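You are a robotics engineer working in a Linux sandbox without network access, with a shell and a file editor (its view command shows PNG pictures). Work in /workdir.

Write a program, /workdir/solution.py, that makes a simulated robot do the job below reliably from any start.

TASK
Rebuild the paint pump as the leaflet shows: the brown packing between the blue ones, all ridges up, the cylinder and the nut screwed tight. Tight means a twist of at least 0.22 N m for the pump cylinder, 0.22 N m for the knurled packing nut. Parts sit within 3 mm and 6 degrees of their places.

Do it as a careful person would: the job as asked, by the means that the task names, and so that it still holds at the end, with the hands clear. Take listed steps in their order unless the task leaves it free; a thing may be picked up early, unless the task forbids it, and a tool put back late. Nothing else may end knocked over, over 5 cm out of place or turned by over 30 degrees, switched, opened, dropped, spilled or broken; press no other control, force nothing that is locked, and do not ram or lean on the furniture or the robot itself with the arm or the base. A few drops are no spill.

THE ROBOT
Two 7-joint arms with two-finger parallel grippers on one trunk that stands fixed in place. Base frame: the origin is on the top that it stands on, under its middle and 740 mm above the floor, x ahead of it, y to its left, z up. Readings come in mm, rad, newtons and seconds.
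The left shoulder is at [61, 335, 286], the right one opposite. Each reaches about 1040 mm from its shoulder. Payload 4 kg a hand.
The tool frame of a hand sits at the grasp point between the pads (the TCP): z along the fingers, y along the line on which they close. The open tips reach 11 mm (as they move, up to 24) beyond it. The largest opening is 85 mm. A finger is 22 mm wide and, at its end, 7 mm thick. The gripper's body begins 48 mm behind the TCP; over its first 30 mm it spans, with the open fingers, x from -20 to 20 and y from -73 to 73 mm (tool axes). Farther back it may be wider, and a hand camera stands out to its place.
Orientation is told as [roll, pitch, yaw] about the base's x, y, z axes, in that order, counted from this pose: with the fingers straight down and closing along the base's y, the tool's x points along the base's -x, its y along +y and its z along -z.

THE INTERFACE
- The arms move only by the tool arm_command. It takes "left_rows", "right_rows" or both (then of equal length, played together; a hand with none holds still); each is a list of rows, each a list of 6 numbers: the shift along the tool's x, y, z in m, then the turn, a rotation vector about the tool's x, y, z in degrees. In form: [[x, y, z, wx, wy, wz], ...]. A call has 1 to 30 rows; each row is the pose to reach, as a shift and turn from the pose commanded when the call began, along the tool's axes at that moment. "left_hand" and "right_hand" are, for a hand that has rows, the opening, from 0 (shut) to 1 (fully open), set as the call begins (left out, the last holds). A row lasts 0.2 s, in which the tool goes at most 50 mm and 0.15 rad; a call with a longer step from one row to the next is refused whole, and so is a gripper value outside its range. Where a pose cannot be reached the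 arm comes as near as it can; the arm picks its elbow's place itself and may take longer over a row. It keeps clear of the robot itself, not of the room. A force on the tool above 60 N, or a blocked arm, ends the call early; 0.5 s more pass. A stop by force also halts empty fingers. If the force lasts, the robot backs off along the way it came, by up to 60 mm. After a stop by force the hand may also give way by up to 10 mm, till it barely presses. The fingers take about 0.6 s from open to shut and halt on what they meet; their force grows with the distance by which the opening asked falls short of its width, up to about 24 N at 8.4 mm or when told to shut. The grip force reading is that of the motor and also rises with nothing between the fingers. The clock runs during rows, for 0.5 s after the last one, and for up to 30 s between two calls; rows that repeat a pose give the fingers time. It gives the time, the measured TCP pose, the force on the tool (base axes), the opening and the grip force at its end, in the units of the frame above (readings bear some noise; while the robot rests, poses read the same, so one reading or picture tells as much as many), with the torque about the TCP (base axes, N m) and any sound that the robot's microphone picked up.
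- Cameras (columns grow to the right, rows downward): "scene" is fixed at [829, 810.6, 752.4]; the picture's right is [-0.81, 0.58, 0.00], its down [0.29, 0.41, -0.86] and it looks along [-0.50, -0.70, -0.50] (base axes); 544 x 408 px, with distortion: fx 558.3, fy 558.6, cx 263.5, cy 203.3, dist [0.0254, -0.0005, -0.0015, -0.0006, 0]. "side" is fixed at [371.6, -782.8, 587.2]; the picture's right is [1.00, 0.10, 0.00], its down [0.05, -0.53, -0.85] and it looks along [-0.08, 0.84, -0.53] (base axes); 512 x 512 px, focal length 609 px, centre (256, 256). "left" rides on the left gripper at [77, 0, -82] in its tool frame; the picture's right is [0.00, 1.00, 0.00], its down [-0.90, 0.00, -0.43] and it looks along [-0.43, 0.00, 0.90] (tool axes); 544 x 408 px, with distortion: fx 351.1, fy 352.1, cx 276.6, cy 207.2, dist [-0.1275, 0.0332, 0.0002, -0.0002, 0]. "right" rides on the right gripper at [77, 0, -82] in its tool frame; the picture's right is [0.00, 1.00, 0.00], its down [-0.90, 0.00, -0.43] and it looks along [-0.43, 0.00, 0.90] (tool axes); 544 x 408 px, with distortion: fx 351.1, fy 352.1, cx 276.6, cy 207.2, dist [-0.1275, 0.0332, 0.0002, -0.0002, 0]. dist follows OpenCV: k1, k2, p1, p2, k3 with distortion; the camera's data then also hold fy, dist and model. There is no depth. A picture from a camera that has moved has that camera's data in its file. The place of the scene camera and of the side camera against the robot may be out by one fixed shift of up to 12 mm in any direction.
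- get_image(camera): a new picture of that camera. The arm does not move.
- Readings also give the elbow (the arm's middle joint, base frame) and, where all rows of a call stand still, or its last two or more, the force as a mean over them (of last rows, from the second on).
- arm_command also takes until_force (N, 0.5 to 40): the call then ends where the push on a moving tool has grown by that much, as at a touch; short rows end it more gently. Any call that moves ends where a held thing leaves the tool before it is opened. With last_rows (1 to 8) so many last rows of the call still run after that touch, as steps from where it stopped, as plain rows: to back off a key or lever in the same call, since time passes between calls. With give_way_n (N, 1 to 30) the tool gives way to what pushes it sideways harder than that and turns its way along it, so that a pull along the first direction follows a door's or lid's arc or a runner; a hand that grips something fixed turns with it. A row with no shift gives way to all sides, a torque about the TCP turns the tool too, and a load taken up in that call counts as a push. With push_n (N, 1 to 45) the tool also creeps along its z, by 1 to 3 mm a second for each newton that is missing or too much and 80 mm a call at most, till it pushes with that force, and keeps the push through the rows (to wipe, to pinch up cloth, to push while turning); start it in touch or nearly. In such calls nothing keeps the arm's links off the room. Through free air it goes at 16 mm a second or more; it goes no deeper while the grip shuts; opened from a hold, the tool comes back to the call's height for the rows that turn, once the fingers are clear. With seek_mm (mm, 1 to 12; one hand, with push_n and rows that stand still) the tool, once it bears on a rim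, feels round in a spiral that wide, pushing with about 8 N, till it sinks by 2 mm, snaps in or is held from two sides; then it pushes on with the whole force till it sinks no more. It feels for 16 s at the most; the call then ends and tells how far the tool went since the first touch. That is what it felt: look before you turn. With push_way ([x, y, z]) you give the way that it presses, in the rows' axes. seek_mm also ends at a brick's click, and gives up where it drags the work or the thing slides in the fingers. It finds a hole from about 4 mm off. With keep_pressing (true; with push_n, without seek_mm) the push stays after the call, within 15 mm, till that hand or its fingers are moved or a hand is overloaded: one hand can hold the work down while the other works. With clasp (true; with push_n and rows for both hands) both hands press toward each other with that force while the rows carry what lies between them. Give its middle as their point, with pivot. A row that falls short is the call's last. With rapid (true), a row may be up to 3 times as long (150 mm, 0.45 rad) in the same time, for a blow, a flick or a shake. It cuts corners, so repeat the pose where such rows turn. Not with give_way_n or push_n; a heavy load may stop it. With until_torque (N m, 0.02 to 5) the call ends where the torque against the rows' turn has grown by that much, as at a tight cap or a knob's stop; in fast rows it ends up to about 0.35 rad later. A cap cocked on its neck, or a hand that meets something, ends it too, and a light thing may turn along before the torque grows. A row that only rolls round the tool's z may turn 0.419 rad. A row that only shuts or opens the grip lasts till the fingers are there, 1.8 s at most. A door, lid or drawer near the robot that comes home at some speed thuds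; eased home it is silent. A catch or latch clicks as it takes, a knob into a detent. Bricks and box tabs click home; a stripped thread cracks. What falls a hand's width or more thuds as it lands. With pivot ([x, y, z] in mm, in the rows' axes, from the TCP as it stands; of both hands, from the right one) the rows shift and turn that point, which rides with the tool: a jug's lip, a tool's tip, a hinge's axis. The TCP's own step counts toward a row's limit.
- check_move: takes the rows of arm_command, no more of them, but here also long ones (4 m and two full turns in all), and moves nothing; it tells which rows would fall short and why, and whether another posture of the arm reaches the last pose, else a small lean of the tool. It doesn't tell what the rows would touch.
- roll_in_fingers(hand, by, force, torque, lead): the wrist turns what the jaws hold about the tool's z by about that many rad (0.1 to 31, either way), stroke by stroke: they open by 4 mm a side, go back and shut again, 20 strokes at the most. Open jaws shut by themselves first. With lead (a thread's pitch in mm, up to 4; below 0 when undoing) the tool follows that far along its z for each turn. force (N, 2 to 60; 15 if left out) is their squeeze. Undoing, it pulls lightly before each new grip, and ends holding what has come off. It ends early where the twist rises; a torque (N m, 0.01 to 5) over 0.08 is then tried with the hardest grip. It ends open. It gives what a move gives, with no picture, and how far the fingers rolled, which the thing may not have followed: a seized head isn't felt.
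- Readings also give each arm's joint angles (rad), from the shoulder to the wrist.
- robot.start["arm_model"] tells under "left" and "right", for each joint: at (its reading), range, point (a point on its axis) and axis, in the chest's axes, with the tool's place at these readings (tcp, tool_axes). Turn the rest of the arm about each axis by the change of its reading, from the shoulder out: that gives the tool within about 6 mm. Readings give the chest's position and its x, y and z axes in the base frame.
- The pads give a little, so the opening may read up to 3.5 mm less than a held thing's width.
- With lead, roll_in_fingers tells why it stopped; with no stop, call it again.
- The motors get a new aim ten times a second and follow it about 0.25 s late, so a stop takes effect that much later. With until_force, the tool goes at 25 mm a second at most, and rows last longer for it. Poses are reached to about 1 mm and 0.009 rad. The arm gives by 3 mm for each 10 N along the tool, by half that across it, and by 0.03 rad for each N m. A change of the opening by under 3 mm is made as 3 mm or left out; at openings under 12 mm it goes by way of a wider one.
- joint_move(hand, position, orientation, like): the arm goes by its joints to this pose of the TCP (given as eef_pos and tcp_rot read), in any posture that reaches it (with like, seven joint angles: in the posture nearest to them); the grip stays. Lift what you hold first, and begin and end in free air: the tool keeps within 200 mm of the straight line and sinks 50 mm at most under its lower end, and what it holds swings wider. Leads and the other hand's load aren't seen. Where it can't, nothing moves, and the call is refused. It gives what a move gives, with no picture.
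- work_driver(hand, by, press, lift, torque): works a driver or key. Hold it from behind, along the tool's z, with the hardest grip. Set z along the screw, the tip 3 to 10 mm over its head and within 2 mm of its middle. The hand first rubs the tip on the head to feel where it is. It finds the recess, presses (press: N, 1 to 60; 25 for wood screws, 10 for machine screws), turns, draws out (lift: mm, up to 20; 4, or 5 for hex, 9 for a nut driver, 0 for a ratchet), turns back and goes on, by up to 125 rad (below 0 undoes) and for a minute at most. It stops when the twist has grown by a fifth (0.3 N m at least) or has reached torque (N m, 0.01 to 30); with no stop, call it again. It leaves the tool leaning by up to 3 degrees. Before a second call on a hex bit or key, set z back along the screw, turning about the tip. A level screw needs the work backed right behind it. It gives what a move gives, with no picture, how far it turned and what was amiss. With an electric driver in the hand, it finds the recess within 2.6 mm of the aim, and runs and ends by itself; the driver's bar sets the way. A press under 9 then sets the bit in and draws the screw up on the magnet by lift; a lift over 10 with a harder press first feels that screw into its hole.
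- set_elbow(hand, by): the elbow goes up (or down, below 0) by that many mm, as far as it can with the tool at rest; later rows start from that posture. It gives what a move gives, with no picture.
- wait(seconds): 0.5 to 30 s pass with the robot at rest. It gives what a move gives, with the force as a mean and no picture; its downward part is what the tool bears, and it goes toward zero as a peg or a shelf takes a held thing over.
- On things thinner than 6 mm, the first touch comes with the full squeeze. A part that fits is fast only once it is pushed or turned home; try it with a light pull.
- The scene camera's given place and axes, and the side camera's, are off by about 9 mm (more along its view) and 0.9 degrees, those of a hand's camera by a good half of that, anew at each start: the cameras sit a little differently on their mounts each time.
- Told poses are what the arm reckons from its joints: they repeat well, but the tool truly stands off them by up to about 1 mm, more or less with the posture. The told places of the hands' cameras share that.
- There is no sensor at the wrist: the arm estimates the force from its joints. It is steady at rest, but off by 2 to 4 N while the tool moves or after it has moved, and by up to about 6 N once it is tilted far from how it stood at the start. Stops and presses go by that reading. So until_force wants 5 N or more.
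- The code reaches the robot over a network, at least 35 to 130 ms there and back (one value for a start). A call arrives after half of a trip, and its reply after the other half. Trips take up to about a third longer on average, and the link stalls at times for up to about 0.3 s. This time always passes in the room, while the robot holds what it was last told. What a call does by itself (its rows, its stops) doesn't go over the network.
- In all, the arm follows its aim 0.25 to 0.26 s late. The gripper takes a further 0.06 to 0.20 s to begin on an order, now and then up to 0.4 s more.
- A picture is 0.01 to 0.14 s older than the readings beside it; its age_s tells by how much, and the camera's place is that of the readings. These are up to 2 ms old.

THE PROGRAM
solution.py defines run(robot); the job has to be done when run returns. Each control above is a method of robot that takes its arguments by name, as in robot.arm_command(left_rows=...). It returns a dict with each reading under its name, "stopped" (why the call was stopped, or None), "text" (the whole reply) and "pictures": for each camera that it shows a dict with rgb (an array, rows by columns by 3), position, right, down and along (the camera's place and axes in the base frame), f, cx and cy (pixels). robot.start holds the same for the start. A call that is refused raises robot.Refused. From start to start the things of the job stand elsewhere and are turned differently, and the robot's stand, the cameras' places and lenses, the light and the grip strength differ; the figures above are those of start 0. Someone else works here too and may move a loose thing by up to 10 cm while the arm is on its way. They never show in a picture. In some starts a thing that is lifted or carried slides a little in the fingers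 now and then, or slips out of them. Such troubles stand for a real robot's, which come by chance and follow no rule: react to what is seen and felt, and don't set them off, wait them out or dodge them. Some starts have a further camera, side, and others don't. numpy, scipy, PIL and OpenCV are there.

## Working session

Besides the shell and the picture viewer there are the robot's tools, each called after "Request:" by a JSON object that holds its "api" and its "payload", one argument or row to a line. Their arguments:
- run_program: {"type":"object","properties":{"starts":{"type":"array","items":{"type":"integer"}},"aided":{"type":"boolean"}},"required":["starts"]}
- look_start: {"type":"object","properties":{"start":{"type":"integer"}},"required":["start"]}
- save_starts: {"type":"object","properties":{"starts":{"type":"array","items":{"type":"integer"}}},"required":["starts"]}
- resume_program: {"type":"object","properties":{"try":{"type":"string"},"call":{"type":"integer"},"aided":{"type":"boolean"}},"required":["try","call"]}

Start 0 reads:
clock: 0.0
left_eef_pos: [448.9, 101.6, 263.1]
left_tcp_rot: [0.0, 0.0, 0.0]
left_force: [0.0, 0.0, 0.0]
left_ft_torque: [0.0, 0.0, 0.0]
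left_gripper_width: 85.2
left_finger_force: 0.1
left_joint angles: [0.176, 0.429, -0.525, 1.518, 0.223, 1.253, 2.409]
left_elbow: [231.0, 306.1, 670.0]
right_eef_pos: [456.0, -295.8, 309.2]
right_tcp_rot: [0.0, -0.002, -0.002]
right_force: [0.0, 0.0, 0.0]
right_ft_torque: [0.0, 0.0, 0.0]
right_gripper_width: 85.2
right_finger_force: 0.0
right_joint angles: [-0.78, 0.637, -1.501, 1.571, 0.635, 1.529, 2.407]
right_elbow: [226.1, -509.9, 628.0]
chest position: [-0.2, 0.0, 285.8]
chest axes: [[1.0, 0.0, 0.0], [0.0, 1.0, 0.0], [0.0, 0.0, 1.0]]
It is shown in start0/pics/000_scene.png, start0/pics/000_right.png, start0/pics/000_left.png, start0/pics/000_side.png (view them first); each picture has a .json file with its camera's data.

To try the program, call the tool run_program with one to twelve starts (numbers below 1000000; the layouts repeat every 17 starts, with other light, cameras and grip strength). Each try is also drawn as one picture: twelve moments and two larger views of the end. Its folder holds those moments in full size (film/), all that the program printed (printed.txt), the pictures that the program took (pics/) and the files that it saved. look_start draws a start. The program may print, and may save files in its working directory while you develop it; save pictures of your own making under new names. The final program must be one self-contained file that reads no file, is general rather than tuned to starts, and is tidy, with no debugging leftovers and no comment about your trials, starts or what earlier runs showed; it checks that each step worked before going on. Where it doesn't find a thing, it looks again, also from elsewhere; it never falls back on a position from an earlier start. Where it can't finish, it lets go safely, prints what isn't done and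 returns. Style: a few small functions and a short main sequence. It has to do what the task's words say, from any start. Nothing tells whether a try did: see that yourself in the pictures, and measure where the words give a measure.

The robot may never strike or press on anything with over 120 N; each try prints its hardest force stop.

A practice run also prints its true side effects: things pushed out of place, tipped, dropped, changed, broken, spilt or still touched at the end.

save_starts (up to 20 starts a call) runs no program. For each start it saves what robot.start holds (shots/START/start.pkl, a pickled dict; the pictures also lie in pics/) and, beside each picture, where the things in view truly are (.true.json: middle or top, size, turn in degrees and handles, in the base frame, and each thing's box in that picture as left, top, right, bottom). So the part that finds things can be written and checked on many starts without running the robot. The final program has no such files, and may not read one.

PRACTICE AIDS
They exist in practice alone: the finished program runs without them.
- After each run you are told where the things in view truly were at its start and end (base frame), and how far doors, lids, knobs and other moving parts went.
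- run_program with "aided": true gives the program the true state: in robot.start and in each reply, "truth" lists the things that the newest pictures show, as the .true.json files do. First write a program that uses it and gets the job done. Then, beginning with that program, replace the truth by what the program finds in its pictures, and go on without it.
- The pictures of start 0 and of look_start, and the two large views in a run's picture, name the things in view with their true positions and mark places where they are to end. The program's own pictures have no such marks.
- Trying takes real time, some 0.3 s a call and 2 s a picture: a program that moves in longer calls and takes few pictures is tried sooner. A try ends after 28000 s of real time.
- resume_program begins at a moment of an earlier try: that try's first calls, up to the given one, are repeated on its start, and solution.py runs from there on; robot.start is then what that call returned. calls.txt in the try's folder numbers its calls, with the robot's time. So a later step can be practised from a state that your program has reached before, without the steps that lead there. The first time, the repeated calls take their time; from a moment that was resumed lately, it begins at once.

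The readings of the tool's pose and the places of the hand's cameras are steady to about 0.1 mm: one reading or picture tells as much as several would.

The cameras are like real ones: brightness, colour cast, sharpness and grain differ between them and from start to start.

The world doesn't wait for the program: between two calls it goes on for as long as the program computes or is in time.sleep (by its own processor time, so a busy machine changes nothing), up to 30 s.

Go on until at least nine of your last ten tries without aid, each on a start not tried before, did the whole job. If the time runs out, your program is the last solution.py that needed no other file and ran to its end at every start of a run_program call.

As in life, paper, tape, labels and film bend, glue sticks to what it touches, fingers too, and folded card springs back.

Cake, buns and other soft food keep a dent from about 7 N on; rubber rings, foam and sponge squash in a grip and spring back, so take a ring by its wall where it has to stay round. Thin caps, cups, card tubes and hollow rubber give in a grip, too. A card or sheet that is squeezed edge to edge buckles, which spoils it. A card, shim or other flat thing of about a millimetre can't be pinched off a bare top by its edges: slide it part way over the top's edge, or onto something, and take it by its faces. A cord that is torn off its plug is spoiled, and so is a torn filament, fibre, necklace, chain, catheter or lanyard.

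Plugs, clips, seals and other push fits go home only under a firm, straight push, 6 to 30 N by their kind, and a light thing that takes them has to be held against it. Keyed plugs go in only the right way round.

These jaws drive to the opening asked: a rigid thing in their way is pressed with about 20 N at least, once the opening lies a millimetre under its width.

```bash
cd /workdir; ls -laR . | head -50; for f in start0/pics/*.json; do echo $f; cat $f; echo; done; nproc; free -g
```

```text
.:
total 16
drwxr-xr-x  4 agent agent 4096 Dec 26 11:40 .
drwxr-xr-x 22 root  root  4096 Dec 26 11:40 ..
drwxr-xr-x  2 agent agent 4096 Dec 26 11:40 pics
drwxr-xr-x  3 agent agent 4096 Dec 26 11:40 start0

./pics:
total 8
drwxr-xr-x 2 agent agent 4096 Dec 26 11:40 .
drwxr-xr-x 4 agent agent 4096 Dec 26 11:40 ..

./start0:
total 12
drwxr-xr-x 3 agent agent 4096 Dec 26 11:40 .
drwxr-xr-x 4 agent agent 4096 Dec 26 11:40 ..
drwxr-xr-x 2 agent agent 4096 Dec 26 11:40 pics

./start0/pics:
total 1252
drwxr-xr-x 2 agent agent   4096 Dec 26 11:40 .
drwxr-xr-x 3 agent agent   4096 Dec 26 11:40 ..
-rw-r--r-- 1 agent agent    272 Jan  1  1970 000_left.json
-rw-r--r-- 1 agent agent 249667 Jan  1  1970 000_left.png
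-rw-r--r-- 1 agent agent    269 Jan  1  1970 000_right.json
-rw-r--r-- 1 agent agent 293034 Jan  1  1970 000_right.png
-rw-r--r-- 1 agent agent    272 Jan  1  1970 000_scene.json
-rw-r--r-- 1 agent agent 332155 Jan  1  1970 000_scene.png
-rw-r--r-- 1 agent agent    194 Jan  1  1970 000_side.json
-rw-r--r-- 1 agent agent 374253 Jan  1  1970 000_side.png
start0/pics/000_left.json
{"position": [372.3, 101.2, 344.9], "right": [-0.0024, 1.0, -0.0001], "down": [0.9024, 0.0021, 0.4309], "along": [0.4309, 0.0011, -0.9024], "f": 351.1, "cx": 276.6, "cy": 207.2, "fy": 352.1, "dist": [-0.1275, 0.0332, 0.0002, -0.0002, 0], "model": "radial", "age_s": 0.032}
start0/pics/000_right.json
{"position": [380.1, -294.8, 390.2], "right": [-0.0019, 1.0, 0.0], "down": [0.9019, 0.0017, 0.4321], "along": [0.4321, 0.0008, -0.9019], "f": 351.1, "cx": 276.6, "cy": 207.2, "fy": 352.1, "dist": [-0.1275, 0.0332, 0.0002, -0.0002, 0], "model": "radial", "age_s": 0.025}
start0/pics/000_scene.json
{"position": [829.0, 810.6, 752.4], "right": [-0.815, 0.5794, 0.0], "down": [0.2915, 0.41, -0.8643], "along": [-0.5008, -0.7044, -0.5031], "f": 558.3, "cx": 263.5, "cy": 203.3, "fy": 558.6, "dist": [0.0254, -0.0005, -0.0015, -0.0006, 0], "model": "radial", "age_s": 0.021}
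start0/pics/000_side.json
{"position": [371.6, -782.8, 587.2], "right": [0.9953, 0.0969, 0.0], "down": [0.0516, -0.5301, -0.8464], "along": [-0.082, 0.8424, -0.5326], "f": 609.2, "cx": 256.0, "cy": 256.0, "age_s": 0.036}
2
               total        used        free      shared  buff/cache   available
Mem:               3           0           3           0           0           3
Swap:              0           0           0
```

View /workdir/start0/pics/000_scene.png

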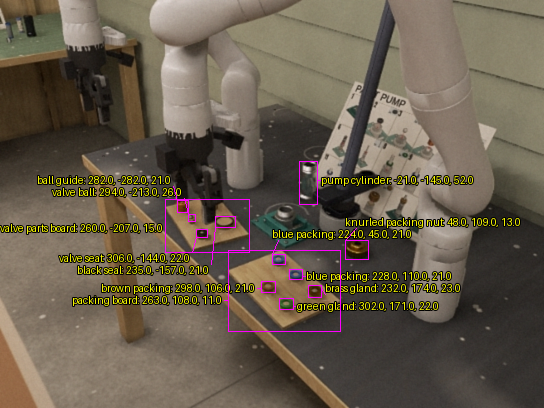

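View /workdir/start0/pics/000_right.png

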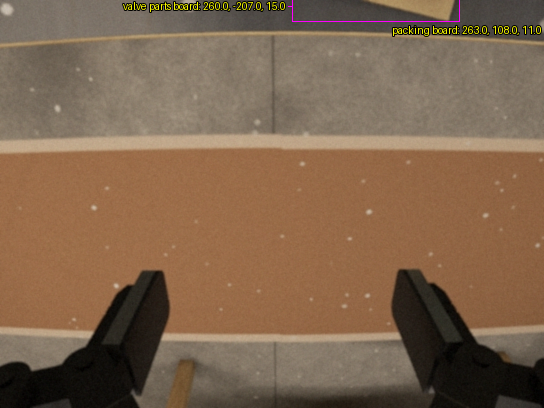

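View /workdir/start0/pics/000_left.png

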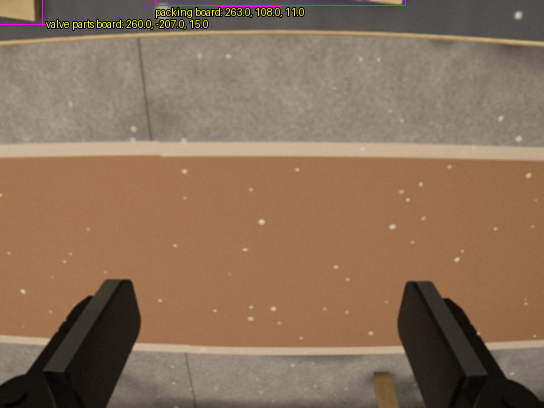

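View /workdir/start0/pics/000_side.png

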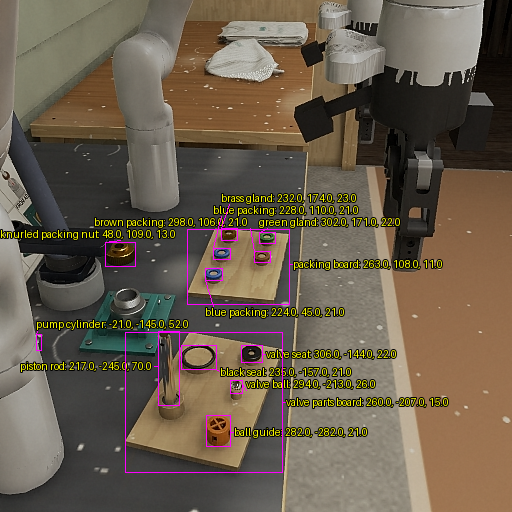

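Request:
{"api": "save_starts", "payload": {
  "starts": [0,1,2,3,4,5,6,7,8,9,10,11,12,13,14,15,16]
}}

```text
shots/0: start.pkl, pics/000_scene.true.json, pics/000_right.true.json, pics/000_left.true.json, pics/000_side.true.json
shots/1: start.pkl, pics/000_scene.true.json, pics/000_right.true.json, pics/000_left.true.json, pics/000_side.true.json
shots/2: start.pkl, pics/000_scene.true.json, pics/000_right.true.json, pics/000_left.true.json, pics/000_side.true.json
shots/3: start.pkl, pics/000_scene.true.json, pics/000_right.true.json, pics/000_left.true.json, pics/000_side.true.json
shots/4: start.pkl, pics/000_scene.true.json, pics/000_right.true.json, pics/000_left.true.json, pics/000_side.true.json
shots/5: start.pkl, pics/000_scene.true.json, pics/000_right.true.json, pics/000_left.true.json, pics/000_side.true.json
shots/6: start.pkl, pics/000_scene.true.json, pics/000_right.true.json, pics/000_left.true.json, pics/000_side.true.json
shots/7: start.pkl, pics/000_scene.true.json, pics/000_right.true.json, pics/000_left.true.json, pics/000_side.true.json
shots/8: start.pkl, pics/000_scene.true.json, pics/000_right.true.json, pics/000_left.true.json, pics/000_side.true.json
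shots/9: start.pkl, pics/000_scene.true.json, pics/000_right.true.json, pics/000_left.true.json, pics/000_side.true.json
shots/10: start.pkl, pics/000_scene.true.json, pics/000_right.true.json, pics/000_left.true.json, pics/000_side.true.json
shots/11: start.pkl, pics/000_scene.true.json, pics/000_right.true.json, pics/000_left.true.json, pics/000_side.true.json
shots/12: start.pkl, pics/000_scene.true.json, pics/000_right.true.json, pics/000_left.true.json, pics/000_side.true.json
shots/13: start.pkl, pics/000_scene.true.json, pics/000_right.true.json, pics/000_left.true.json, pics/000_side.true.json
shots/14: start.pkl, pics/000_scene.true.json, pics/000_right.true.json, pics/000_left.true.json, pics/000_side.true.json
shots/15: start.pkl, pics/000_scene.true.json, pics/000_right.true.json, pics/000_left.true.json, pics/000_side.true.json
shots/16: start.pkl, pics/000_scene.true.json, pics/000_right.true.json, pics/000_left.true.json, pics/000_side.true.json
```

```bash
cd /workdir; ls shots/0 shots/0/pics; cat shots/0/pics/000_scene.true.json; echo; cat shots/0/pics/000_side.true.json; echo; python3 -c "
import pickle
d=pickle.load(open('shots/0/start.pkl','rb'))
for k,v in d.items():
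    if k=='pictures':
        for c,p in v.items(): print(c,{a:(b if a!='rgb' else b.shape) for a,b in p.items()})
    else: print(k,v)
"; python3 -V; pip list 2>/dev/null
```

```text
shots/0:
pics
start.pkl

shots/0/pics:
000_left.json
000_left.png
000_left.true.json
000_right.json
000_right.png
000_right.true.json
000_scene.json
000_scene.png
000_scene.true.json
000_side.json
000_side.png
000_side.true.json
{"time_s": 0.0, "things": [{"name": "valve seat", "centre": [306.0, -144.0, 22.0], "size": [28.0, 28.0, 6.0], "yaw": 80.0, "tilt": 0, "foot_top_z": [19.0, 25.0], "box": [196, 229, 207, 237]}, {"name": "valve ball", "centre": [294.0, -213.0, 26.0], "size": [16.0, 16.0, 16.0], "yaw": 80.0, "tilt": 0, "foot_top_z": [18.0, 34.0], "box": [188, 214, 195, 221]}, {"name": "ball guide", "centre": [282.0, -282.0, 21.0], "size": [28.0, 28.0, 23.0], "yaw": 80.0, "tilt": 0, "foot_top_z": [9.0, 32.0], "box": [177, 200, 188, 212]}, {"name": "black seal", "centre": [235.0, -157.0, 21.0], "size": [48.0, 48.0, 4.0], "yaw": 80.0, "tilt": 0, "foot_top_z": [19.0, 23.0], "box": [215, 216, 235, 227]}, {"name": "piston rod", "centre": [217.0, -245.0, 70.0], "size": [20.0, 20.0, 122.0], "yaw": 80.0, "tilt": 0, "foot_top_z": [9.0, 131.0]}, {"name": "green gland", "centre": [302.0, 171.0, 22.0], "size": [28.0, 28.0, 5.0], "yaw": 87.0, "tilt": 0, "foot_top_z": [19.0, 24.0], "box": [279, 298, 293, 309]}, {"name": "blue packing", "centre": [224.0, 45.0, 21.0], "size": [28.0, 28.0, 4.0], "yaw": 87.0, "tilt": 0, "foot_top_z": [19.0, 24.0], "box": [272, 254, 285, 264]}, {"name": "brown packing", "centre": [298.0, 106.0, 21.0], "size": [28.0, 28.0, 4.0], "yaw": 87.0, "tilt": 0, "foot_top_z": [19.0, 24.0], "box": [261, 281, 275, 292]}, {"name": "blue packing", "centre": [228.0, 110.0, 21.0], "size":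 [28.0, 28.0, 4.0], "yaw": 87.0, "tilt": 0, "foot_top_z": [19.0, 24.0], "box": [289, 269, 302, 279]}, {"name": "brass gland", "centre": [232.0, 174.0, 23.0], "size": [28.0, 28.0, 7.0], "yaw": 87.0, "tilt": 0, "foot_top_z": [19.0, 26.0], "box": [308, 285, 321, 297]}, {"name": "pump cylinder", "centre": [-21.0, -145.0, 52.0], "size": [49.0, 49.0, 104.0], "yaw": 69.0, "tilt": 0, "foot_top_z": [0.0, 104.0], "box": [299, 161, 317, 204]}, {"name": "knurled packing nut", "centre": [48.0, 109.0, 13.0], "size": [50.0, 50.0, 26.0], "yaw": 65.0, "tilt": 0, "foot_top_z": [0.0, 26.0], "box": [345, 240, 368, 259]}, {"name": "packing board", "centre": [263.0, 108.0, 11.0], "size": [210.0, 140.0, 22.0], "yaw": 87.0, "tilt": 0, "foot_top_z": [0.0, 22.0], "box": [228, 250, 340, 331]}, {"name": "valve parts board", "centre": [260.0, -207.0, 15.0], "size": [210.0, 140.0, 29.0], "yaw": 80.0, "tilt": 0, "foot_top_z": [0.0, 29.0], "box": [165, 199, 249, 252]}]}
{"time_s": 0.0, "things": [{"name": "valve seat", "centre": [306.0, -144.0, 22.0], "size": [28.0, 28.0, 6.0], "yaw": 80.0, "tilt": 0, "foot_top_z": [19.0, 25.0], "box": [241, 345, 262, 362]}, {"name": "valve ball", "centre": [294.0, -213.0, 26.0], "size": [16.0, 16.0, 16.0], "yaw": 80.0, "tilt": 0, "foot_top_z": [18.0, 34.0], "box": [230, 380, 242, 393]}, {"name": "ball guide", "centre": [282.0, -282.0, 21.0], "size": [28.0, 28.0, 23.0], "yaw": 80.0, "tilt": 0, "foot_top_z": [9.0, 32.0], "box": [206, 415, 230, 446]}, {"name": "black seal", "centre": [235.0, -157.0, 21.0], "size": [48.0, 48.0, 4.0], "yaw": 80.0, "tilt": 0, "foot_top_z": [19.0, 23.0], "box": [181, 345, 216, 369]}, {"name": "piston rod", "centre": [217.0, -245.0, 70.0], "size": [20.0, 20.0, 122.0], "yaw": 80.0, "tilt": 0, "foot_top_z": [9.0, 131.0], "box": [158, 331, 179,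 405]}, {"name": "green gland", "centre": [302.0, 171.0, 22.0], "size": [28.0, 28.0, 5.0], "yaw": 87.0, "tilt": 0, "foot_top_z": [19.0, 24.0], "box": [259, 232, 275, 243]}, {"name": "blue packing", "centre": [224.0, 45.0, 21.0], "size": [28.0, 28.0, 4.0], "yaw": 87.0, "tilt": 0, "foot_top_z": [19.0, 24.0], "box": [205, 268, 222, 280]}, {"name": "brown packing", "centre": [298.0, 106.0, 21.0], "size": [28.0, 28.0, 4.0], "yaw": 87.0, "tilt": 0, "foot_top_z": [19.0, 24.0], "box": [254, 251, 270, 262]}, {"name": "blue packing", "centre": [228.0, 110.0, 21.0], "size": [28.0, 28.0, 4.0], "yaw": 87.0, "tilt": 0, "foot_top_z": [19.0, 24.0], "box": [213, 248, 230, 259]}, {"name": "brass gland", "centre": [232.0, 174.0, 23.0], "size": [28.0, 28.0, 7.0], "yaw": 87.0, "tilt": 0, "foot_top_z": [19.0, 26.0], "box": [221, 228, 237, 240]}, {"name": "pump cylinder", "centre": [-21.0, -145.0, 52.0], "size": [49.0, 49.0, 104.0], "yaw": 69.0, "tilt": 0, "foot_top_z": [0.0, 104.0], "box": [36, 334, 41, 350]}, {"name": "knurled packing nut", "centre": [48.0, 109.0, 13.0], "size": [50.0, 50.0, 26.0], "yaw": 65.0, "tilt": 0, "foot_top_z": [0.0, 26.0], "box": [105, 242, 135, 266]}, {"name": "packing board", "centre": [263.0, 108.0, 11.0], "size": [210.0, 140.0, 22.0], "yaw": 87.0, "tilt": 0, "foot_top_z": [0.0, 22.0], "box": [187, 229, 289, 304]}, {"name": "valve parts board", "centre": [260.0, -207.0, 15.0], "size": [210.0, 140.0, 29.0], "yaw": 80.0, "tilt": 0, "foot_top_z": [0.0, 29.0], "box": [125, 332, 282, 472]}]}
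stopped None
text clock: 0.0
left_eef_pos: [448.9, 101.6, 263.1]
left_tcp_rot: [0.0, 0.0, 0.0]
left_force: [0.0, 0.0, 0.0]
left_ft_torque: [0.0, 0.0, 0.0]
left_gripper_width: 85.2
left_finger_force: 0.1
left_joint angles: [0.176, 0.429, -0.525, 1.518, 0.223, 1.253, 2.409]
left_elbow: [231.0, 306.1, 670.0]
right_eef_pos: [456.0, -295.8, 309.2]
right_tcp_rot: [0.0, -0.002, -0.002]
right_force: [0.0, 0.0, 0.0]
right_ft_torque: [0.0, 0.0, 0.0]
right_gripper_width: 85.2
right_finger_force: 0.0
right_joint angles: [-0.78, 0.637, -1.501, 1.571, 0.635, 1.529, 2.407]
right_elbow: [226.1, -509.9, 628.0]
chest position: [-0.2, 0.0, 285.8]
chest axes: [[1.0, 0.0, 0.0], [0.0, 1.0, 0.0], [0.0, 0.0, 1.0]]
clock 0.0
left_eef_pos [448.9, 101.6, 263.1]
left_tcp_rot [0.0, 0.0, 0.0]
left_force [0.0, 0.0, 0.0]
left_ft_torque [0.0, 0.0, 0.0]
left_gripper_width 85.2
left_finger_force 0.1
left_joint angles [0.176, 0.429, -0.525, 1.518, 0.223, 1.253, 2.409]
left_elbow [231.0, 306.1, 670.0]
right_eef_pos [456.0, -295.8, 309.2]
right_tcp_rot [0.0, -0.002, -0.002]
right_force [0.0, 0.0, 0.0]
right_ft_torque [0.0, 0.0, 0.0]
right_gripper_width 85.2
right_finger_force 0.0
right_joint angles [-0.78, 0.637, -1.501, 1.571, 0.635, 1.529, 2.407]
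right_elbow [226.1, -509.9, 628.0]
chest position [-0.2, 0.0, 285.8]
chest axes [[1.0, 0.0, 0.0], [0.0, 1.0, 0.0], [0.0, 0.0, 1.0]]
scene {'position': array([829. , 810.6, 752.4]), 'right': array([-0.815 ,  0.5794,  0.    ]), 'down': array([ 0.2915,  0.41  , -0.8643]), 'along': array([-0.5008, -0.7044, -0.5031]), 'f': 558.3, 'cx': 263.5, 'cy': 203.3, 'fy': 558.6, 'dist': array([ 0.0254, -0.0005, -0.0015, -0.0006,  0.    ]), 'model': 'radial', 'age_s': 0.021, 'rgb': (408, 544, 3)}
right {'position': array([ 380.1, -294.8,  390.2]), 'right': array([-0.0019,  1.    ,  0.    ]), 'down': array([0.9019, 0.0017, 0.4321]), 'along': array([ 4.321e-01,  8.000e-04, -9.019e-01]), 'f': 351.1, 'cx': 276.6, 'cy': 207.2, 'fy': 352.1, 'dist': array([-0.1275,  0.0332,  0.0002, -0.0002,  0.    ]), 'model': 'radial', 'age_s': 0.025, 'rgb': (408, 544, 3)}
left {'position': array([372.3, 101.2, 344.9]), 'right': array([-2.4e-03,  1.0e+00, -1.0e-04]), 'down': array([0.9024, 0.0021, 0.4309]), 'along': array([ 0.4309,  0.0011, -0.9024]), 'f': 351.1, 'cx': 276.6, 'cy': 207.2, 'fy': 352.1, 'dist': array([-0.1275,  0.0332,  0.0002, -0.0002,  0.    ]), 'model': 'radial', 'age_s': 0.032, 'rgb': (408, 544, 3)}
side {'position': array([ 371.6, -782.8,  587.2]), 'right': array([0.9953, 0.0969, 0.    ]), 'down': array([ 0.0516, -0.5301, -0.8464]), 'along': array([-0.082 ,  0.8424, -0.5326]), 'f': 609.2, 'cx': 256.0, 'cy': 256.0, 'age_s': 0.036, 'rgb': (512, 512, 3)}
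arm_model {'left': {'at': [0.1761, 0.4297, -0.52604, 1.51879, 0.22253, 1.2535, 2.40943], 'range': [[-3.05433, 3.05433], [-2.19911, 2.19911], [-3.05433, 3.05433], [0.03491, 2.53073], [-3.05433, 3.05433], [-2.04204, 2.04204], [-3.05433, 3.05433]], 'point': [[60.0, 330.0, -128.3], [60.9, 335.3, 0.0], [148.3, 326.2, 191.3], [230.8, 305.9, 383.9], [374.2, 168.6, 320.1], [448.9, 101.2, 287.0], [448.8, 101.2, 119.5]], 'axis': [[0.0, 0.0, -1.0], [0.1752, 0.9845, 0.0], [0.4102, -0.073, 0.9091], [0.601, 0.7714, -0.2092], [0.7064, -0.6351, -0.3125], [0.6687, 0.7435, 0.0005], [0.0, 0.0007, -1.0]], 'slides': [False, False, False, False, False, False, False], 'tcp': [448.8, 101.3, -22.5], 'tool_axes': [[-1.0, 0.0003, 0.0], [0.0003, 1.0, 0.0007], [0.0, 0.0007, -1.0]]}, 'right': {'at': [-0.78051, 0.6367, -1.50116, 1.5708, 0.636, 1.52821, 2.40629], 'range': [[-3.05433, 3.05433], [-2.19911, 2.19911], [-3.05433, 3.05433], [0.03491, 2.53073], [-3.05433, 3.05433], [-2.04204, 2.04204], [-3.05433, 3.05433]], 'point': [[60.0, -330.0, -128.3], [56.2, -333.8, 0.0], [140.6, -426.4, 169.2], [226.2, -510.5, 342.1], [377.4, -367.0, 337.3], [455.9, -295.9, 332.9], [456.0, -295.7, 165.5]], 'axis': [[0.0, 0.0, 1.0], [0.7036, 0.7106, 0.0], [-0.4225, 0.4183, -0.8041], [-0.5211, 0.6138, 0.5931], [-0.7416, -0.6695, 0.0413], [-0.6701, 0.7422, -0.0005], [-0.0012, -0.0005, 1.0]], 'slides': [False, False, False, False, False, False, False], 'tcp': [456.1, -295.7, 23.4], 'tool_axes': [[-1.0, 0.0009, -0.0012], [0.0009, 1.0, 0.0005], [0.0012, 0.0005, -1.0]]}}
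Python 3.13.15
```

```bash
cd /workdir; python3 -c "
import cv2, scipy, numpy, PIL; print(cv2.__version__, scipy.__version__, numpy.__version__, PIL.__version__)
try:
  import matplotlib; print('mpl')
except Exception as e: print(e)
"; which gcc g++ cc; cat > mont.py <<'E'
import pickle,cv2,numpy as np,sys
def load(s): return pickle.load(open(f'shots/{s}/start.pkl','rb'))
ims=[]
for s in range(17):
    d=load(s); print(s,list(d['pictures']),d['left_eef_pos'],d['right_eef_pos'],d['left_tcp_rot'],d['right_tcp_rot'],d['chest position'],d['pictures']['scene']['position'])
    im=d['pictures']['scene']['rgb'][:,:,::-1].copy()
    cv2.putText(im,str(s),(5,25),0,1,(0,255,255),2)
    ims.append(im)
ims.append(ims[0]*0)
for k in range(2):
    cv2.imwrite(f'/tmp/m{k}.png',np.vstack([np.hstack(ims[k*9+i*3:k*9+i*3+3]) for i in range(3)]))
import json
for s in range(17):
    T={}
    import glob
    for f in glob.glob(f'shots/{s}/pics/*.true.json'):
        for t in json.load(open(f))['things']: T[(t['name'],tuple(t['centre']))]=t
    print(s,'; '.join(f"{k[0]} {[int(c) for c in k[1]]} y{int(t['yaw'])} t{t['tilt']}" for k,t in sorted(T.items())))
E
python3 mont.py
```

```text
4.12.0 1.16.1 2.3.5 12.3.0
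No module named 'matplotlib'
0 ['scene', 'right', 'left', 'side'] [448.9, 101.6, 263.1] [456.0, -295.8, 309.2] [0.0, 0.0, 0.0] [0.0, -0.002, -0.002] [-0.2, 0.0, 285.8] [829.  810.6 752.4]
1 ['scene', 'right', 'left', 'side'] [396.6, 233.1, 297.9] [445.5, -114.3, 290.0] [0.0, 0.0, 0.0] [0.0, 0.0, 0.0] [0.1, -0.1, 285.8] [ 406.5 -527.8  779.4]
2 ['scene', 'right', 'left', 'side'] [424.2, 176.3, 296.4] [500.8, -211.7, 300.3] [0.0, 0.0, 0.0] [0.0, -0.002, 0.0] [-0.1, 0.0, 285.8] [395.5 627.2 668.7]
3 ['scene', 'right', 'left', 'side'] [364.0, 257.7, 244.2] [381.1, -576.6, 363.5] [0.0, -0.002, 0.0] [0.0, 0.002, 0.0] [-0.1, -0.0, 285.9] [-318.    14.5  821. ]
4 ['scene', 'right', 'left', 'side'] [363.0, 257.5, 267.0] [448.6, -503.2, 267.0] [-0.002, 0.0, 0.005] [0.0, 0.0, 0.0] [-0.0, -0.0, 285.8] [  514.8 -1000.1   656.7]
5 ['scene', 'right', 'left', 'side'] [363.9, 257.9, 244.7] [442.4, -564.9, 341.5] [0.0, -0.002, -0.002] [-0.001, -0.002, 0.002] [0.0, -0.2, 285.7] [  693.1 -1279.3   888.4]
6 ['scene', 'right', 'left', 'side'] [411.0, 407.6, 356.4] [372.0, -53.6, 335.6] [0.0, 0.0, 0.0] [0.0, 0.0, 0.001] [0.0, 0.1, 285.7] [ 686.1 -410.6  721.3]
7 ['scene', 'right', 'left', 'side'] [363.8, 257.4, 244.3] [458.7, -493.6, 322.0] [-0.002, -0.002, 0.0] [0.0, -0.002, 0.0] [-0.1, -0.1, 285.7] [ 909.4 -568.9  846.2]
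8 ['scene', 'right', 'left', 'side'] [368.1, 75.8, 332.6] [495.5, -364.4, 261.8] [0.0, 0.002, -0.002] [0.0, -0.002, 0.0] [-0.0, -0.0, 285.9] [867.8 740.  836.8]
9 ['scene', 'right', 'left', 'side'] [363.7, 257.6, 292.1] [433.5, -453.2, 292.0] [0.0, 0.0, 0.0] [0.0, 0.0, 0.0] [0.1, -0.2, 285.9] [-435.1 -157.3  796.4]
10 ['scene', 'right', 'left', 'side'] [457.7, 44.3, 366.8] [358.8, -287.4, 350.8] [0.0, 0.0, 0.0] [0.002, 0.0, 0.0] [0.1, 0.0, 285.8] [ 526.   644.6 1016.7]
11 ['scene', 'right', 'left', 'side'] [364.1, 257.6, 244.4] [339.7, -489.8, 360.5] [0.0, -0.002, -0.002] [0.0, 0.0, 0.0] [0.2, 0.1, 285.8] [  405.4 -1075.3   647.7]
12 ['scene', 'right', 'left', 'side'] [457.0, 51.7, 366.9] [469.1, -275.0, 296.0] [0.0, 0.0, 0.0] [0.0, 0.0, 0.0] [-0.0, 0.0, 285.7] [586.2 529.7 610. ]
13 ['scene', 'right', 'left', 'side'] [449.2, 538.1, 316.0] [376.3, 5.2, 344.2] [0.0, 0.0, 0.0] [0.0, 0.0, 0.001] [0.0, 0.1, 285.6] [ 709.7 -242.8  806.2]
14 ['scene', 'right', 'left', 'side'] [393.6, 237.3, 301.9] [500.3, -212.0, 275.3] [0.0, -0.002, 0.0] [0.0, 0.0, 0.0] [-0.0, 0.0, 285.7] [-118.4 -379.6  917.3]
15 ['scene', 'right', 'left', 'side'] [459.6, -14.4, 366.7] [514.3, -390.3, 311.4] [0.0, 0.0, 0.0] [0.0, -0.001, 0.0] [0.2, -0.0, 285.8] [-172.4  367.7  878.8]
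16 ['scene', 'right', 'left', 'side'] [539.6, 62.3, 285.1] [450.1, -418.1, 266.9] [0.0, 0.0, 0.0] [0.0, 0.002, 0.0] [-0.2, 0.0, 286.0] [555.5 463.6 726.5]
0 ball guide [282, -282, 21] y80 t0; black seal [235, -157, 21] y80 t0; blue packing [224, 45, 21] y87 t0; blue packing [228, 110, 21] y87 t0; brass gland [232, 174, 23] y87 t0; brown packing [298, 106, 21] y87 t0; green gland [302, 171, 22] y87 t0; knurled packing nut [48, 109, 13] y65 t0; packing board [263, 108, 11] y87 t0; piston rod [217, -245, 70] y80 t0; pump cylinder [-21, -145, 52] y69 t0; valve ball [294, -213, 26] y80 t0; valve parts board [260, -207, 15] y80 t0; valve seat [306, -144, 22] y80 t0
1 ball guide [280, -274, 21] y97 t0; black seal [199, -168, 21] y97 t0; blue packing [192, 195, 21] y95 t0; blue packing [197, 131, 21] y95 t0; brass gland [186, 260, 23] y95 t0; brown packing [262, 201, 21] y95 t0; green gland [256, 266, 22] y95 t0; knurled packing nut [8, 90, 13] y88 t0; packing board [227, 198, 11] y95 t0; piston rod [208, -258, 70] y97 t0; pump cylinder [36, -210, 52] y58 t0; valve ball [272, -205, 26] y97 t0; valve parts board [237, -209, 15] y97 t0; valve seat [263, -135, 22] y97 t0
2 ball guide [271, -305, 21] y83 t0; black seal [218, -182, 21] y83 t0; blue packing [182, 176, 21] y97 t0; blue packing [190, 111, 21] y97 t0; brass gland [175, 241, 23] y97 t0; brown packing [252, 184, 21] y97 t0; green gland [244, 249, 22] y97 t0; knurled packing nut [50, 88, 13] y81 t0; packing board [217, 180, 11] y97 t0; piston rod [205, -271, 70] y83 t0; pump cylinder [4, -193, 52] y55 t0; valve ball [280, -235, 26] y83 t0; valve parts board [245, -231, 15] y83 t0; valve seat [288, -166, 22] y83 t0
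3 ball guide [26, -146, 21] y-39 t0; black seal [158, -166, 21] y-39 t0; blue packing [352, -468, 21] y-38 t0; blue packing [404, -508, 21] y-38 t0; brass gland [455, -548, 23] y-38 t0; brown packing [361, -563, 21] y-38 t0; green gland [412, -603, 22] y-38 t0; knurled packing nut [518, -347, 13] y-62 t0; leaflet [427, -31, 133] y-50 t0; packing board [382, -536, 11] y-38 t0; piston rod [89, -108, 70] y-39 t0; pump cylinder [313, -151, 52] y-28 t0; valve ball [80, -190, 26] y-39 t0; valve seat [135, -234, 22] y-39 t0
4 ball guide [36, -123, 21] y-40 t0; black seal [168, -144, 21] y-40 t0; blue packing [352, -437, 21] y-44 t0; blue packing [398, -483, 21] y-44 t0; brass gland [445, -528, 23] y-44 t0; brown packing [349, -533, 21] y-44 t0; green gland [396, -578, 22] y-44 t0; knurled packing nut [450, -383, 13] y-76 t0; leaflet [538, -208, 133] y-50 t0; packing board [374, -508, 11] y-44 t0; piston rod [100, -85, 70] y-40 t0; pump cylinder [269, -99, 52] y-52 t0; valve ball [90, -167, 26] y-40 t0; valve seat [144, -212, 22] y-40 t0
5 ball guide [96, -65, 21] y-70 t0; black seal [199, -149, 21] y-70 t0; blue packing [341, -463, 21] y-35 t0; blue packing [394, -501, 21] y-35 t0; brass gland [447, -539, 23] y-35 t0; brown packing [353, -558, 21] y-35 t0; green gland [406, -596, 22] y-35 t0; knurled packing nut [445, -286, 13] y-16 t0; leaflet [530, -81, 133] y-32 t0; packing board [374, -530, 11] y-35 t0; piston rod [170, -64, 70] y-70 t0; pump cylinder [340, -180, 52] y-79 t0; valve ball [120, -130, 26] y-70 t0; valve seat [144, -196, 22] y-70 t0
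6 ball guide [268, -264, 21] y88 t0; black seal [205, -146, 21] y88 t0; blue packing [162, 214, 21] y78 t0; blue packing [175, 278, 21] y78 t0; brass gland [189, 341, 23] y78 t0; brown packing [244, 263, 21] y78 t0; green gland [258, 327, 22] y78 t0; knurled packing nut [6, 101, 13] y94 t0; packing board [210, 271, 11] y78 t0; piston rod [200, -236, 70] y88 t0; pump cylinder [69, -188, 52] y105 t0; valve ball [271, -194, 26] y88 t0; valve parts board [236, -193, 15] y88 t0; valve seat [274, -124, 22] y88 t0
7 ball guide [30, -116, 21] y-49 t0; black seal [156, -158, 21] y-49 t0; blue packing [331, -452, 21] y-59 t0; blue packing [364, -507, 21] y-59 t0; brass gland [397, -563, 23] y-59 t0; brown packing [304, -543, 21] y-59 t0; green gland [337, -599, 22] y-59 t0; knurled packing nut [414, -402, 13] y-44 t0; leaflet [588, -171, 133] y-37 t0; packing board [334, -525, 11] y-59 t0; piston rod [99, -89, 70] y-49 t0; pump cylinder [336, -177, 52] y-7 t0; valve ball [76, -169, 26] y-49 t0; valve seat [122, -222, 22] y-49 t0
8 ball guide [252, -348, 21] y93 t0; black seal [178, -237, 21] y93 t0; blue packing [188, 189, 21] y93 t0; blue packing [192, 124, 21] y93 t0; brass gland [184, 254, 23] y93 t0; brown packing [258, 193, 21] y93 t0; green gland [254, 257, 22] y93 t0; knurled packing nut [89, 56, 13] y72 t0; packing board [223, 191, 11] y93 t0; piston rod [181, -327, 70] y93 t0; pump cylinder [-8, -189, 52] y100 t0; valve ball [248, -278, 26] y93 t0; valve parts board [213, -280, 15] y93 t0; valve seat [244, -208, 22] y93 t0
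9 ball guide [90, -100, 21] y-44 t0; black seal [220, -130, 21] y-44 t0; blue packing [338, -525, 21] y-33 t0; blue packing [392, -560, 21] y-33 t0; brass gland [447, -595, 23] y-33 t0; brown packing [355, -619, 21] y-33 t0; green gland [410, -654, 22] y-33 t0; knurled packing nut [452, -429, 13] y-18 t0; leaflet [549, -120, 133] y-41 t0; packing board [374, -589, 11] y-33 t0; piston rod [156, -66, 70] y-44 t0; pump cylinder [357, -169, 52] y-38 t0; valve ball [141, -148, 26] y-44 t0; valve seat [191, -196, 22] y-44 t0
10 ball guide [261, -363, 21] y100 t0; black seal [173, -262, 21] y100 t0; blue packing [164, 122, 21] y91 t0; blue packing [166, 57, 21] y91 t0; brass gland [163, 187, 23] y91 t0; brown packing [234, 124, 21] y91 t0; green gland [233, 189, 22] y91 t0; knurled packing nut [84, 42, 13] y94 t0; piston rod [187, -351, 70] y100 t0; pump cylinder [-10, -188, 52] y115 t0; valve ball [248, -294, 26] y100 t0; valve parts board [214, -300, 15] y100 t0; valve seat [236, -225, 22] y100 t0
11 ball guide [54, -111, 21] y-64 t0; black seal [165, -186, 21] y-64 t0; blue packing [364, -467, 21] y-58 t0; blue packing [399, -522, 21] y-58 t0; brass gland [433, -578, 23] y-58 t0; brown packing [339, -559, 21] y-58 t0; green gland [374, -615, 22] y-58 t0; knurled packing nut [466, -418, 13] y-34 t0; leaflet [491, -99, 133] y-42 t0; packing board [369, -541, 11] y-58 t0; piston rod [128, -104, 70] y-64 t0; pump cylinder [292, -121, 52] y-58 t0; valve ball [84, -174, 26] y-64 t0; valve seat [114, -237, 22] y-64 t0
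12 ball guide [237, -342, 21] y92 t0; black seal [165, -229, 21] y92 t0; blue packing [202, 124, 21] y117 t0; blue packing [231, 66, 21] y117 t0; brass gland [172, 182, 23] y117 t0; brown packing [264, 155, 21] y117 t0; green gland [235, 213, 22] y117 t0; knurled packing nut [62, 95, 13] y116 t0; packing board [233, 139, 11] y117 t0; piston rod [166, -319, 70] y92 t0; pump cylinder [-2, -120, 52] y97 t0; valve ball [235, -272, 26] y92 t0; valve parts board [200, -273, 15] y92 t0; valve seat [232, -202, 22] y92 t0
13 ball guide [283, -182, 21] y126 t0; black seal [161, -128, 21] y126 t0; blue packing [205, 276, 21] y98 t0; blue packing [214, 211, 21] y98 t0; brass gland [196, 340, 23] y98 t0; brown packing [274, 286, 21] y98 t0; green gland [265, 350, 22] y98 t0; knurled packing nut [58, 213, 13] y82 t0; piston rod [212, -202, 70] y126 t0; pump cylinder [-26, -148, 52] y120 t0; valve ball [243, -125, 26] y126 t0; valve parts board [214, -145, 15] y126 t0; valve seat [202, -68, 22] y126 t0
14 ball guide [284, -286, 21] y99 t0; black seal [199, -183, 21] y99 t0; blue packing [202, 195, 21] y109 t0; blue packing [223, 134, 21] y109 t0; brass gland [181, 257, 23] y109 t0; brown packing [269, 218, 21] y109 t0; green gland [248, 279, 22] y109 t0; knurled packing nut [-30, 120, 13] y69 t0; packing board [235, 207, 11] y109 t0; piston rod [211, -272, 70] y99 t0; pump cylinder [48, -162, 52] y107 t0; valve ball [273, -216, 26] y99 t0; valve parts board [238, -222, 15] y99 t0; valve seat [262, -147, 22] y99 t0
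15 ball guide [251, -382, 21] y91 t0; black seal [180, -269, 21] y91 t0; blue packing [224, 46, 21] y89 t0; blue packing [226, 111, 21] y89 t0; brass gland [227, 176, 23] y89 t0; brown packing [296, 110, 21] y89 t0; green gland [297, 175, 22] y89 t0; knurled packing nut [88, 114, 13] y71 t0; packing board [261, 111, 11] y89 t0; piston rod [180, -359, 70] y91 t0; pump cylinder [17, -172, 52] y78 t0; valve ball [249, -312, 26] y91 t0; valve parts board [214, -313, 15] y91 t0; valve seat [247, -242, 22] y91 t0
16 ball guide [270, -392, 21] y107 t0; black seal [173, -301, 21] y107 t0; blue packing [152, 150, 21] y102 t0; blue packing [165, 87, 21] y102 t0; brass gland [139, 214, 23] y102 t0; brown packing [220, 165, 21] y102 t0; green gland [207, 228, 22] y102 t0; knurled packing nut [-2, 122, 13] y91 t0; piston rod [196, -388, 70] y107 t0; pump cylinder [-23, -207, 52] y88 t0; valve ball [251, -325, 26] y107 t0; valve parts board [217, -335, 15] y107 t0; valve seat [231, -258, 22] y107 t0which: no gcc in (/usr/local/sbin:/usr/local/bin:/usr/sbin:/usr/bin:/sbin:/bin)
which: no g++ in (/usr/local/sbin:/usr/local/bin:/usr/sbin:/usr/bin:/sbin:/bin)
which: no cc in (/usr/local/sbin:/usr/local/bin:/usr/sbin:/usr/bin:/sbin:/bin)
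```

View /tmp/m0.png

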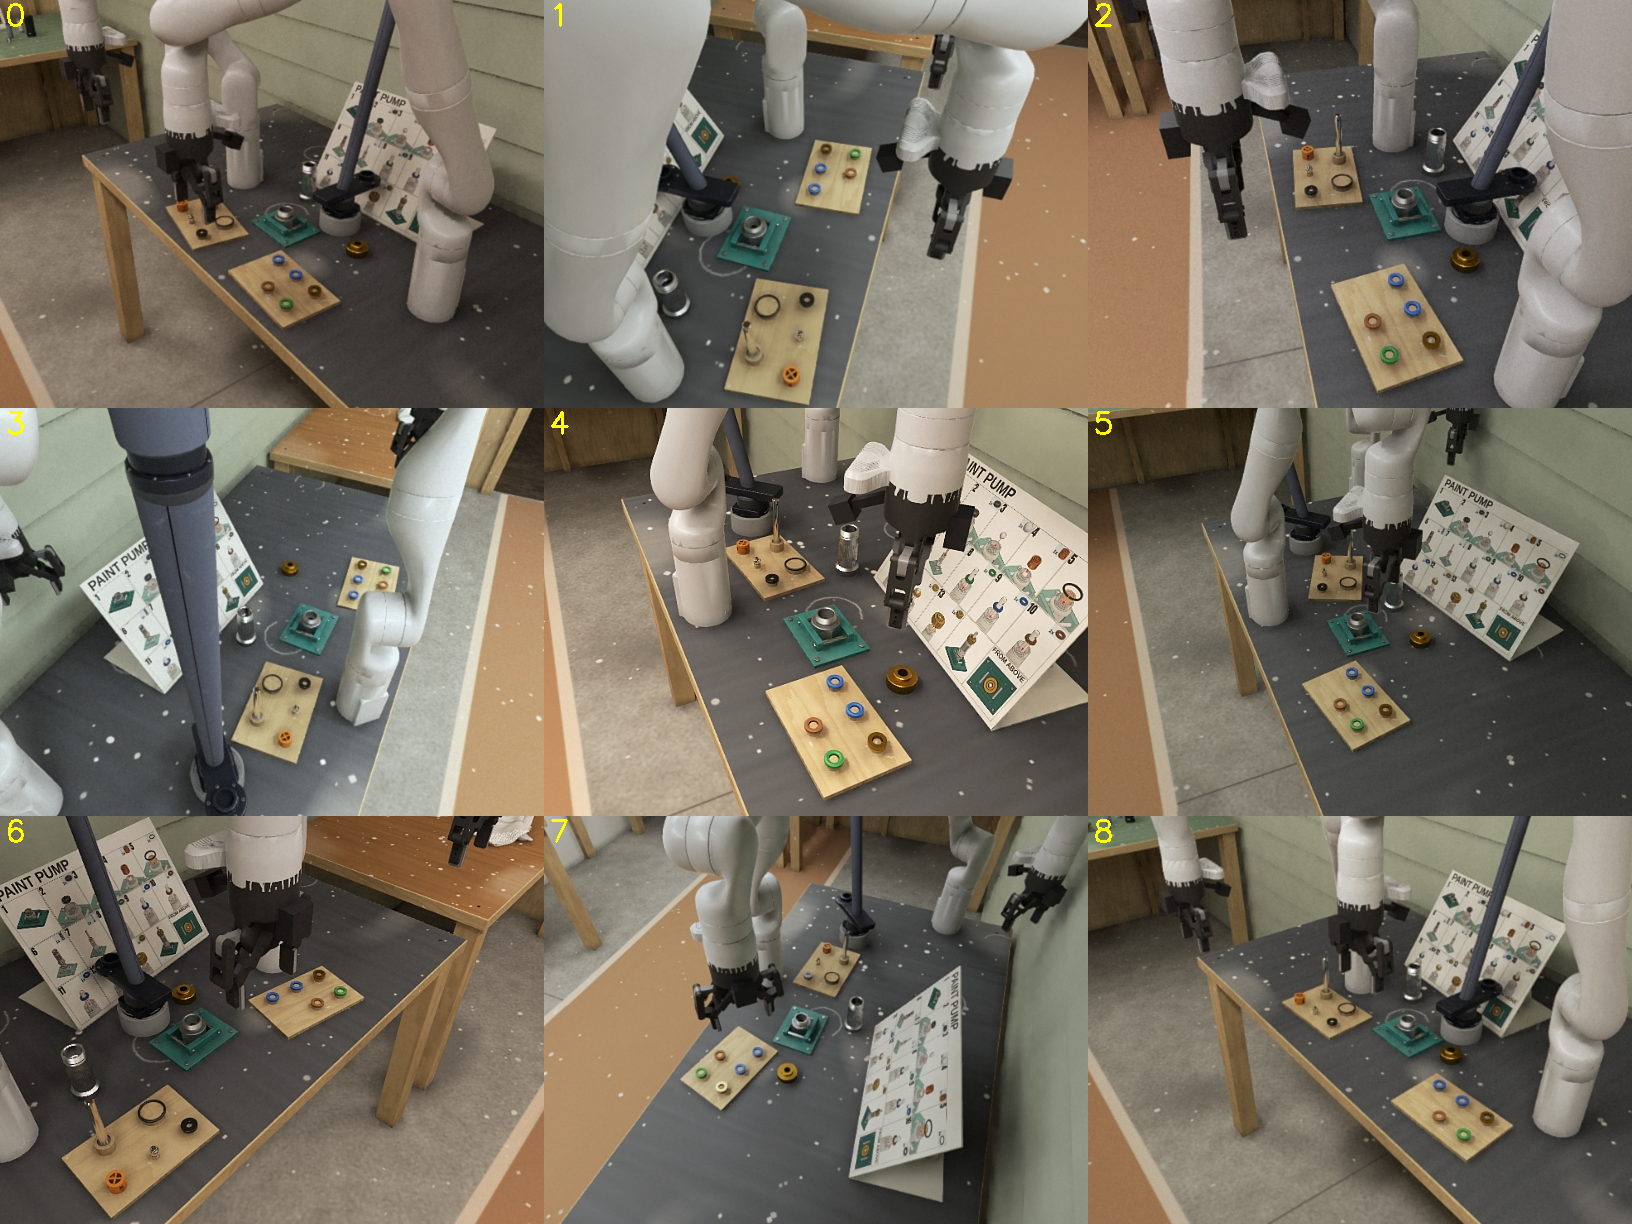

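View /tmp/m1.png

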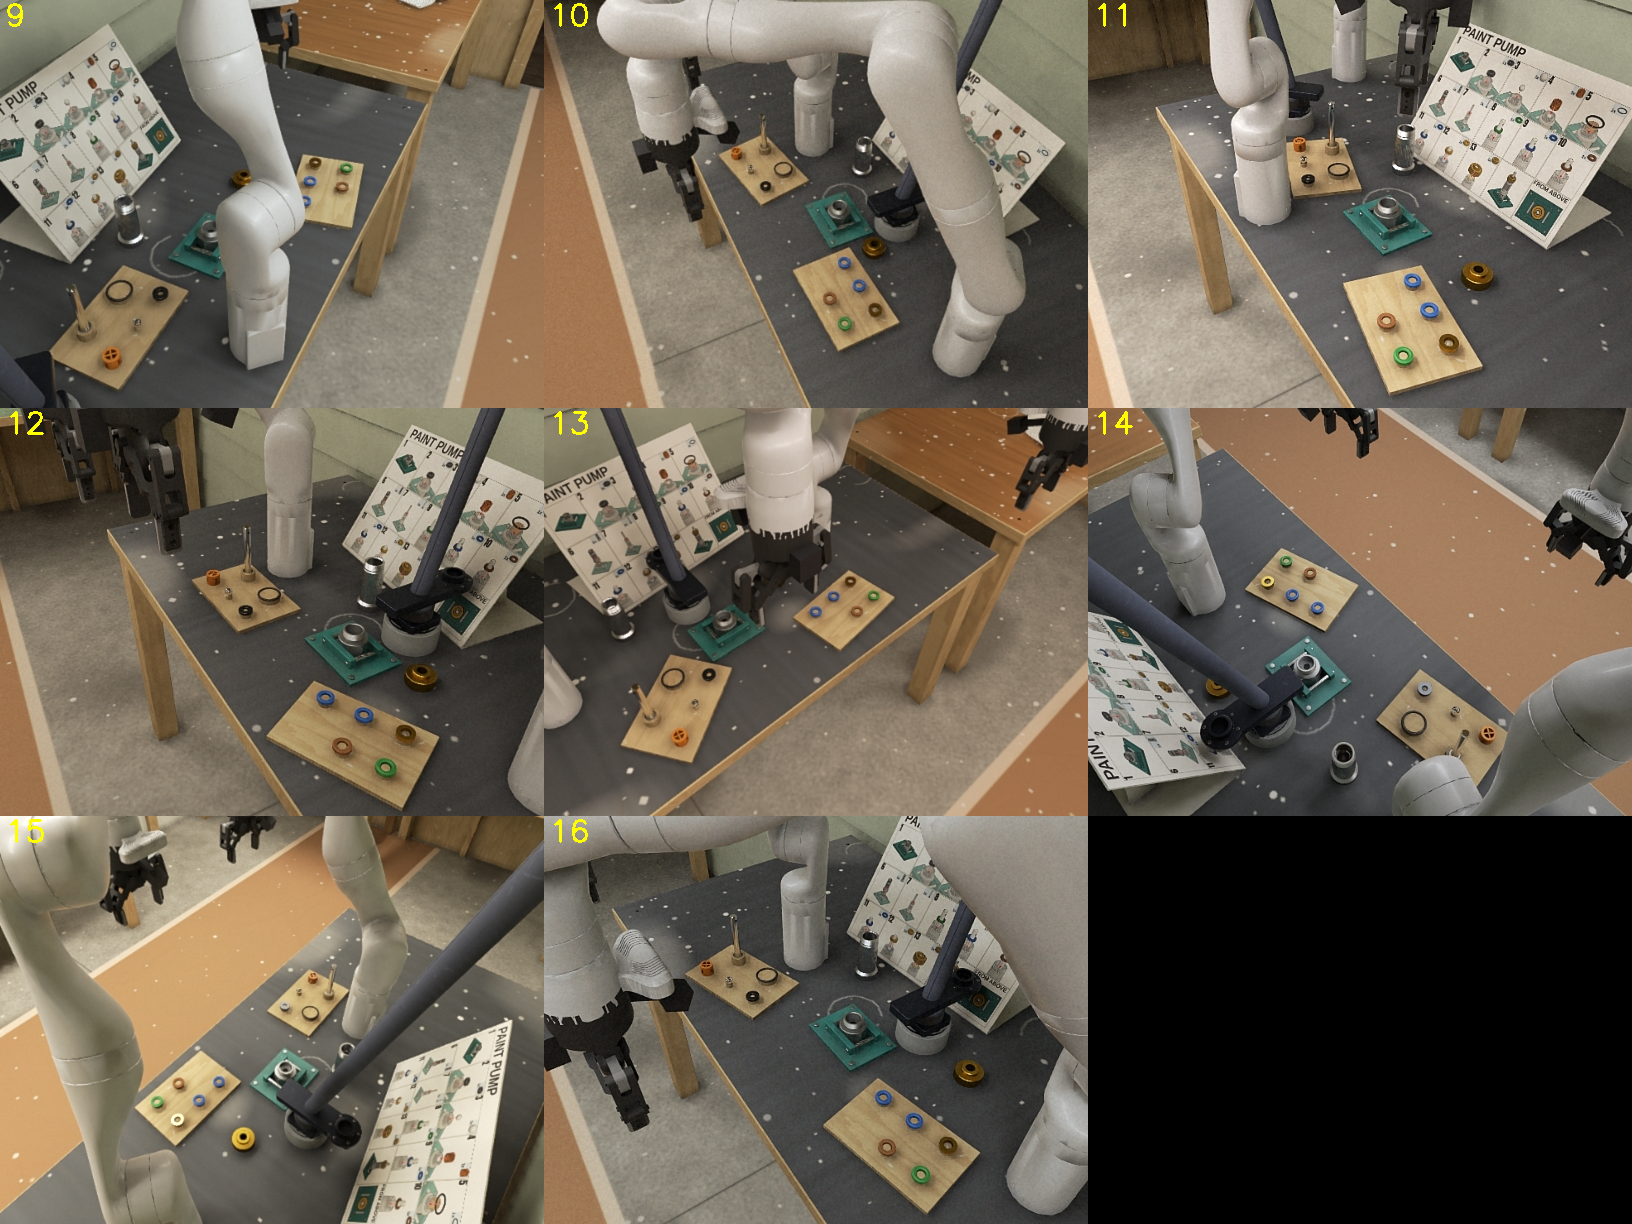

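```bash
cd /workdir; python3 -c "
import cv2,numpy as np
ims=[]
for s in range(17):
    ims.append(cv2.imread(f'shots/{s}/pics/000_side.png'))
ims+= [ims[0]*0]*3
cv2.imwrite('/tmp/m0.png',cv2.resize(np.vstack([np.hstack(ims[i*5:i*5+5]) for i in range(4)]),None,fx=.75,fy=.75,interpolation=cv2.INTER_AREA))
im=cv2.imread('shots/11/pics/000_scene.png')[10:260,310:544]
cv2.imwrite('/tmp/m1.png',cv2.resize(im,None,fx=5,fy=5,interpolation=cv2.INTER_CUBIC))
"
```

```text
(no output)
```

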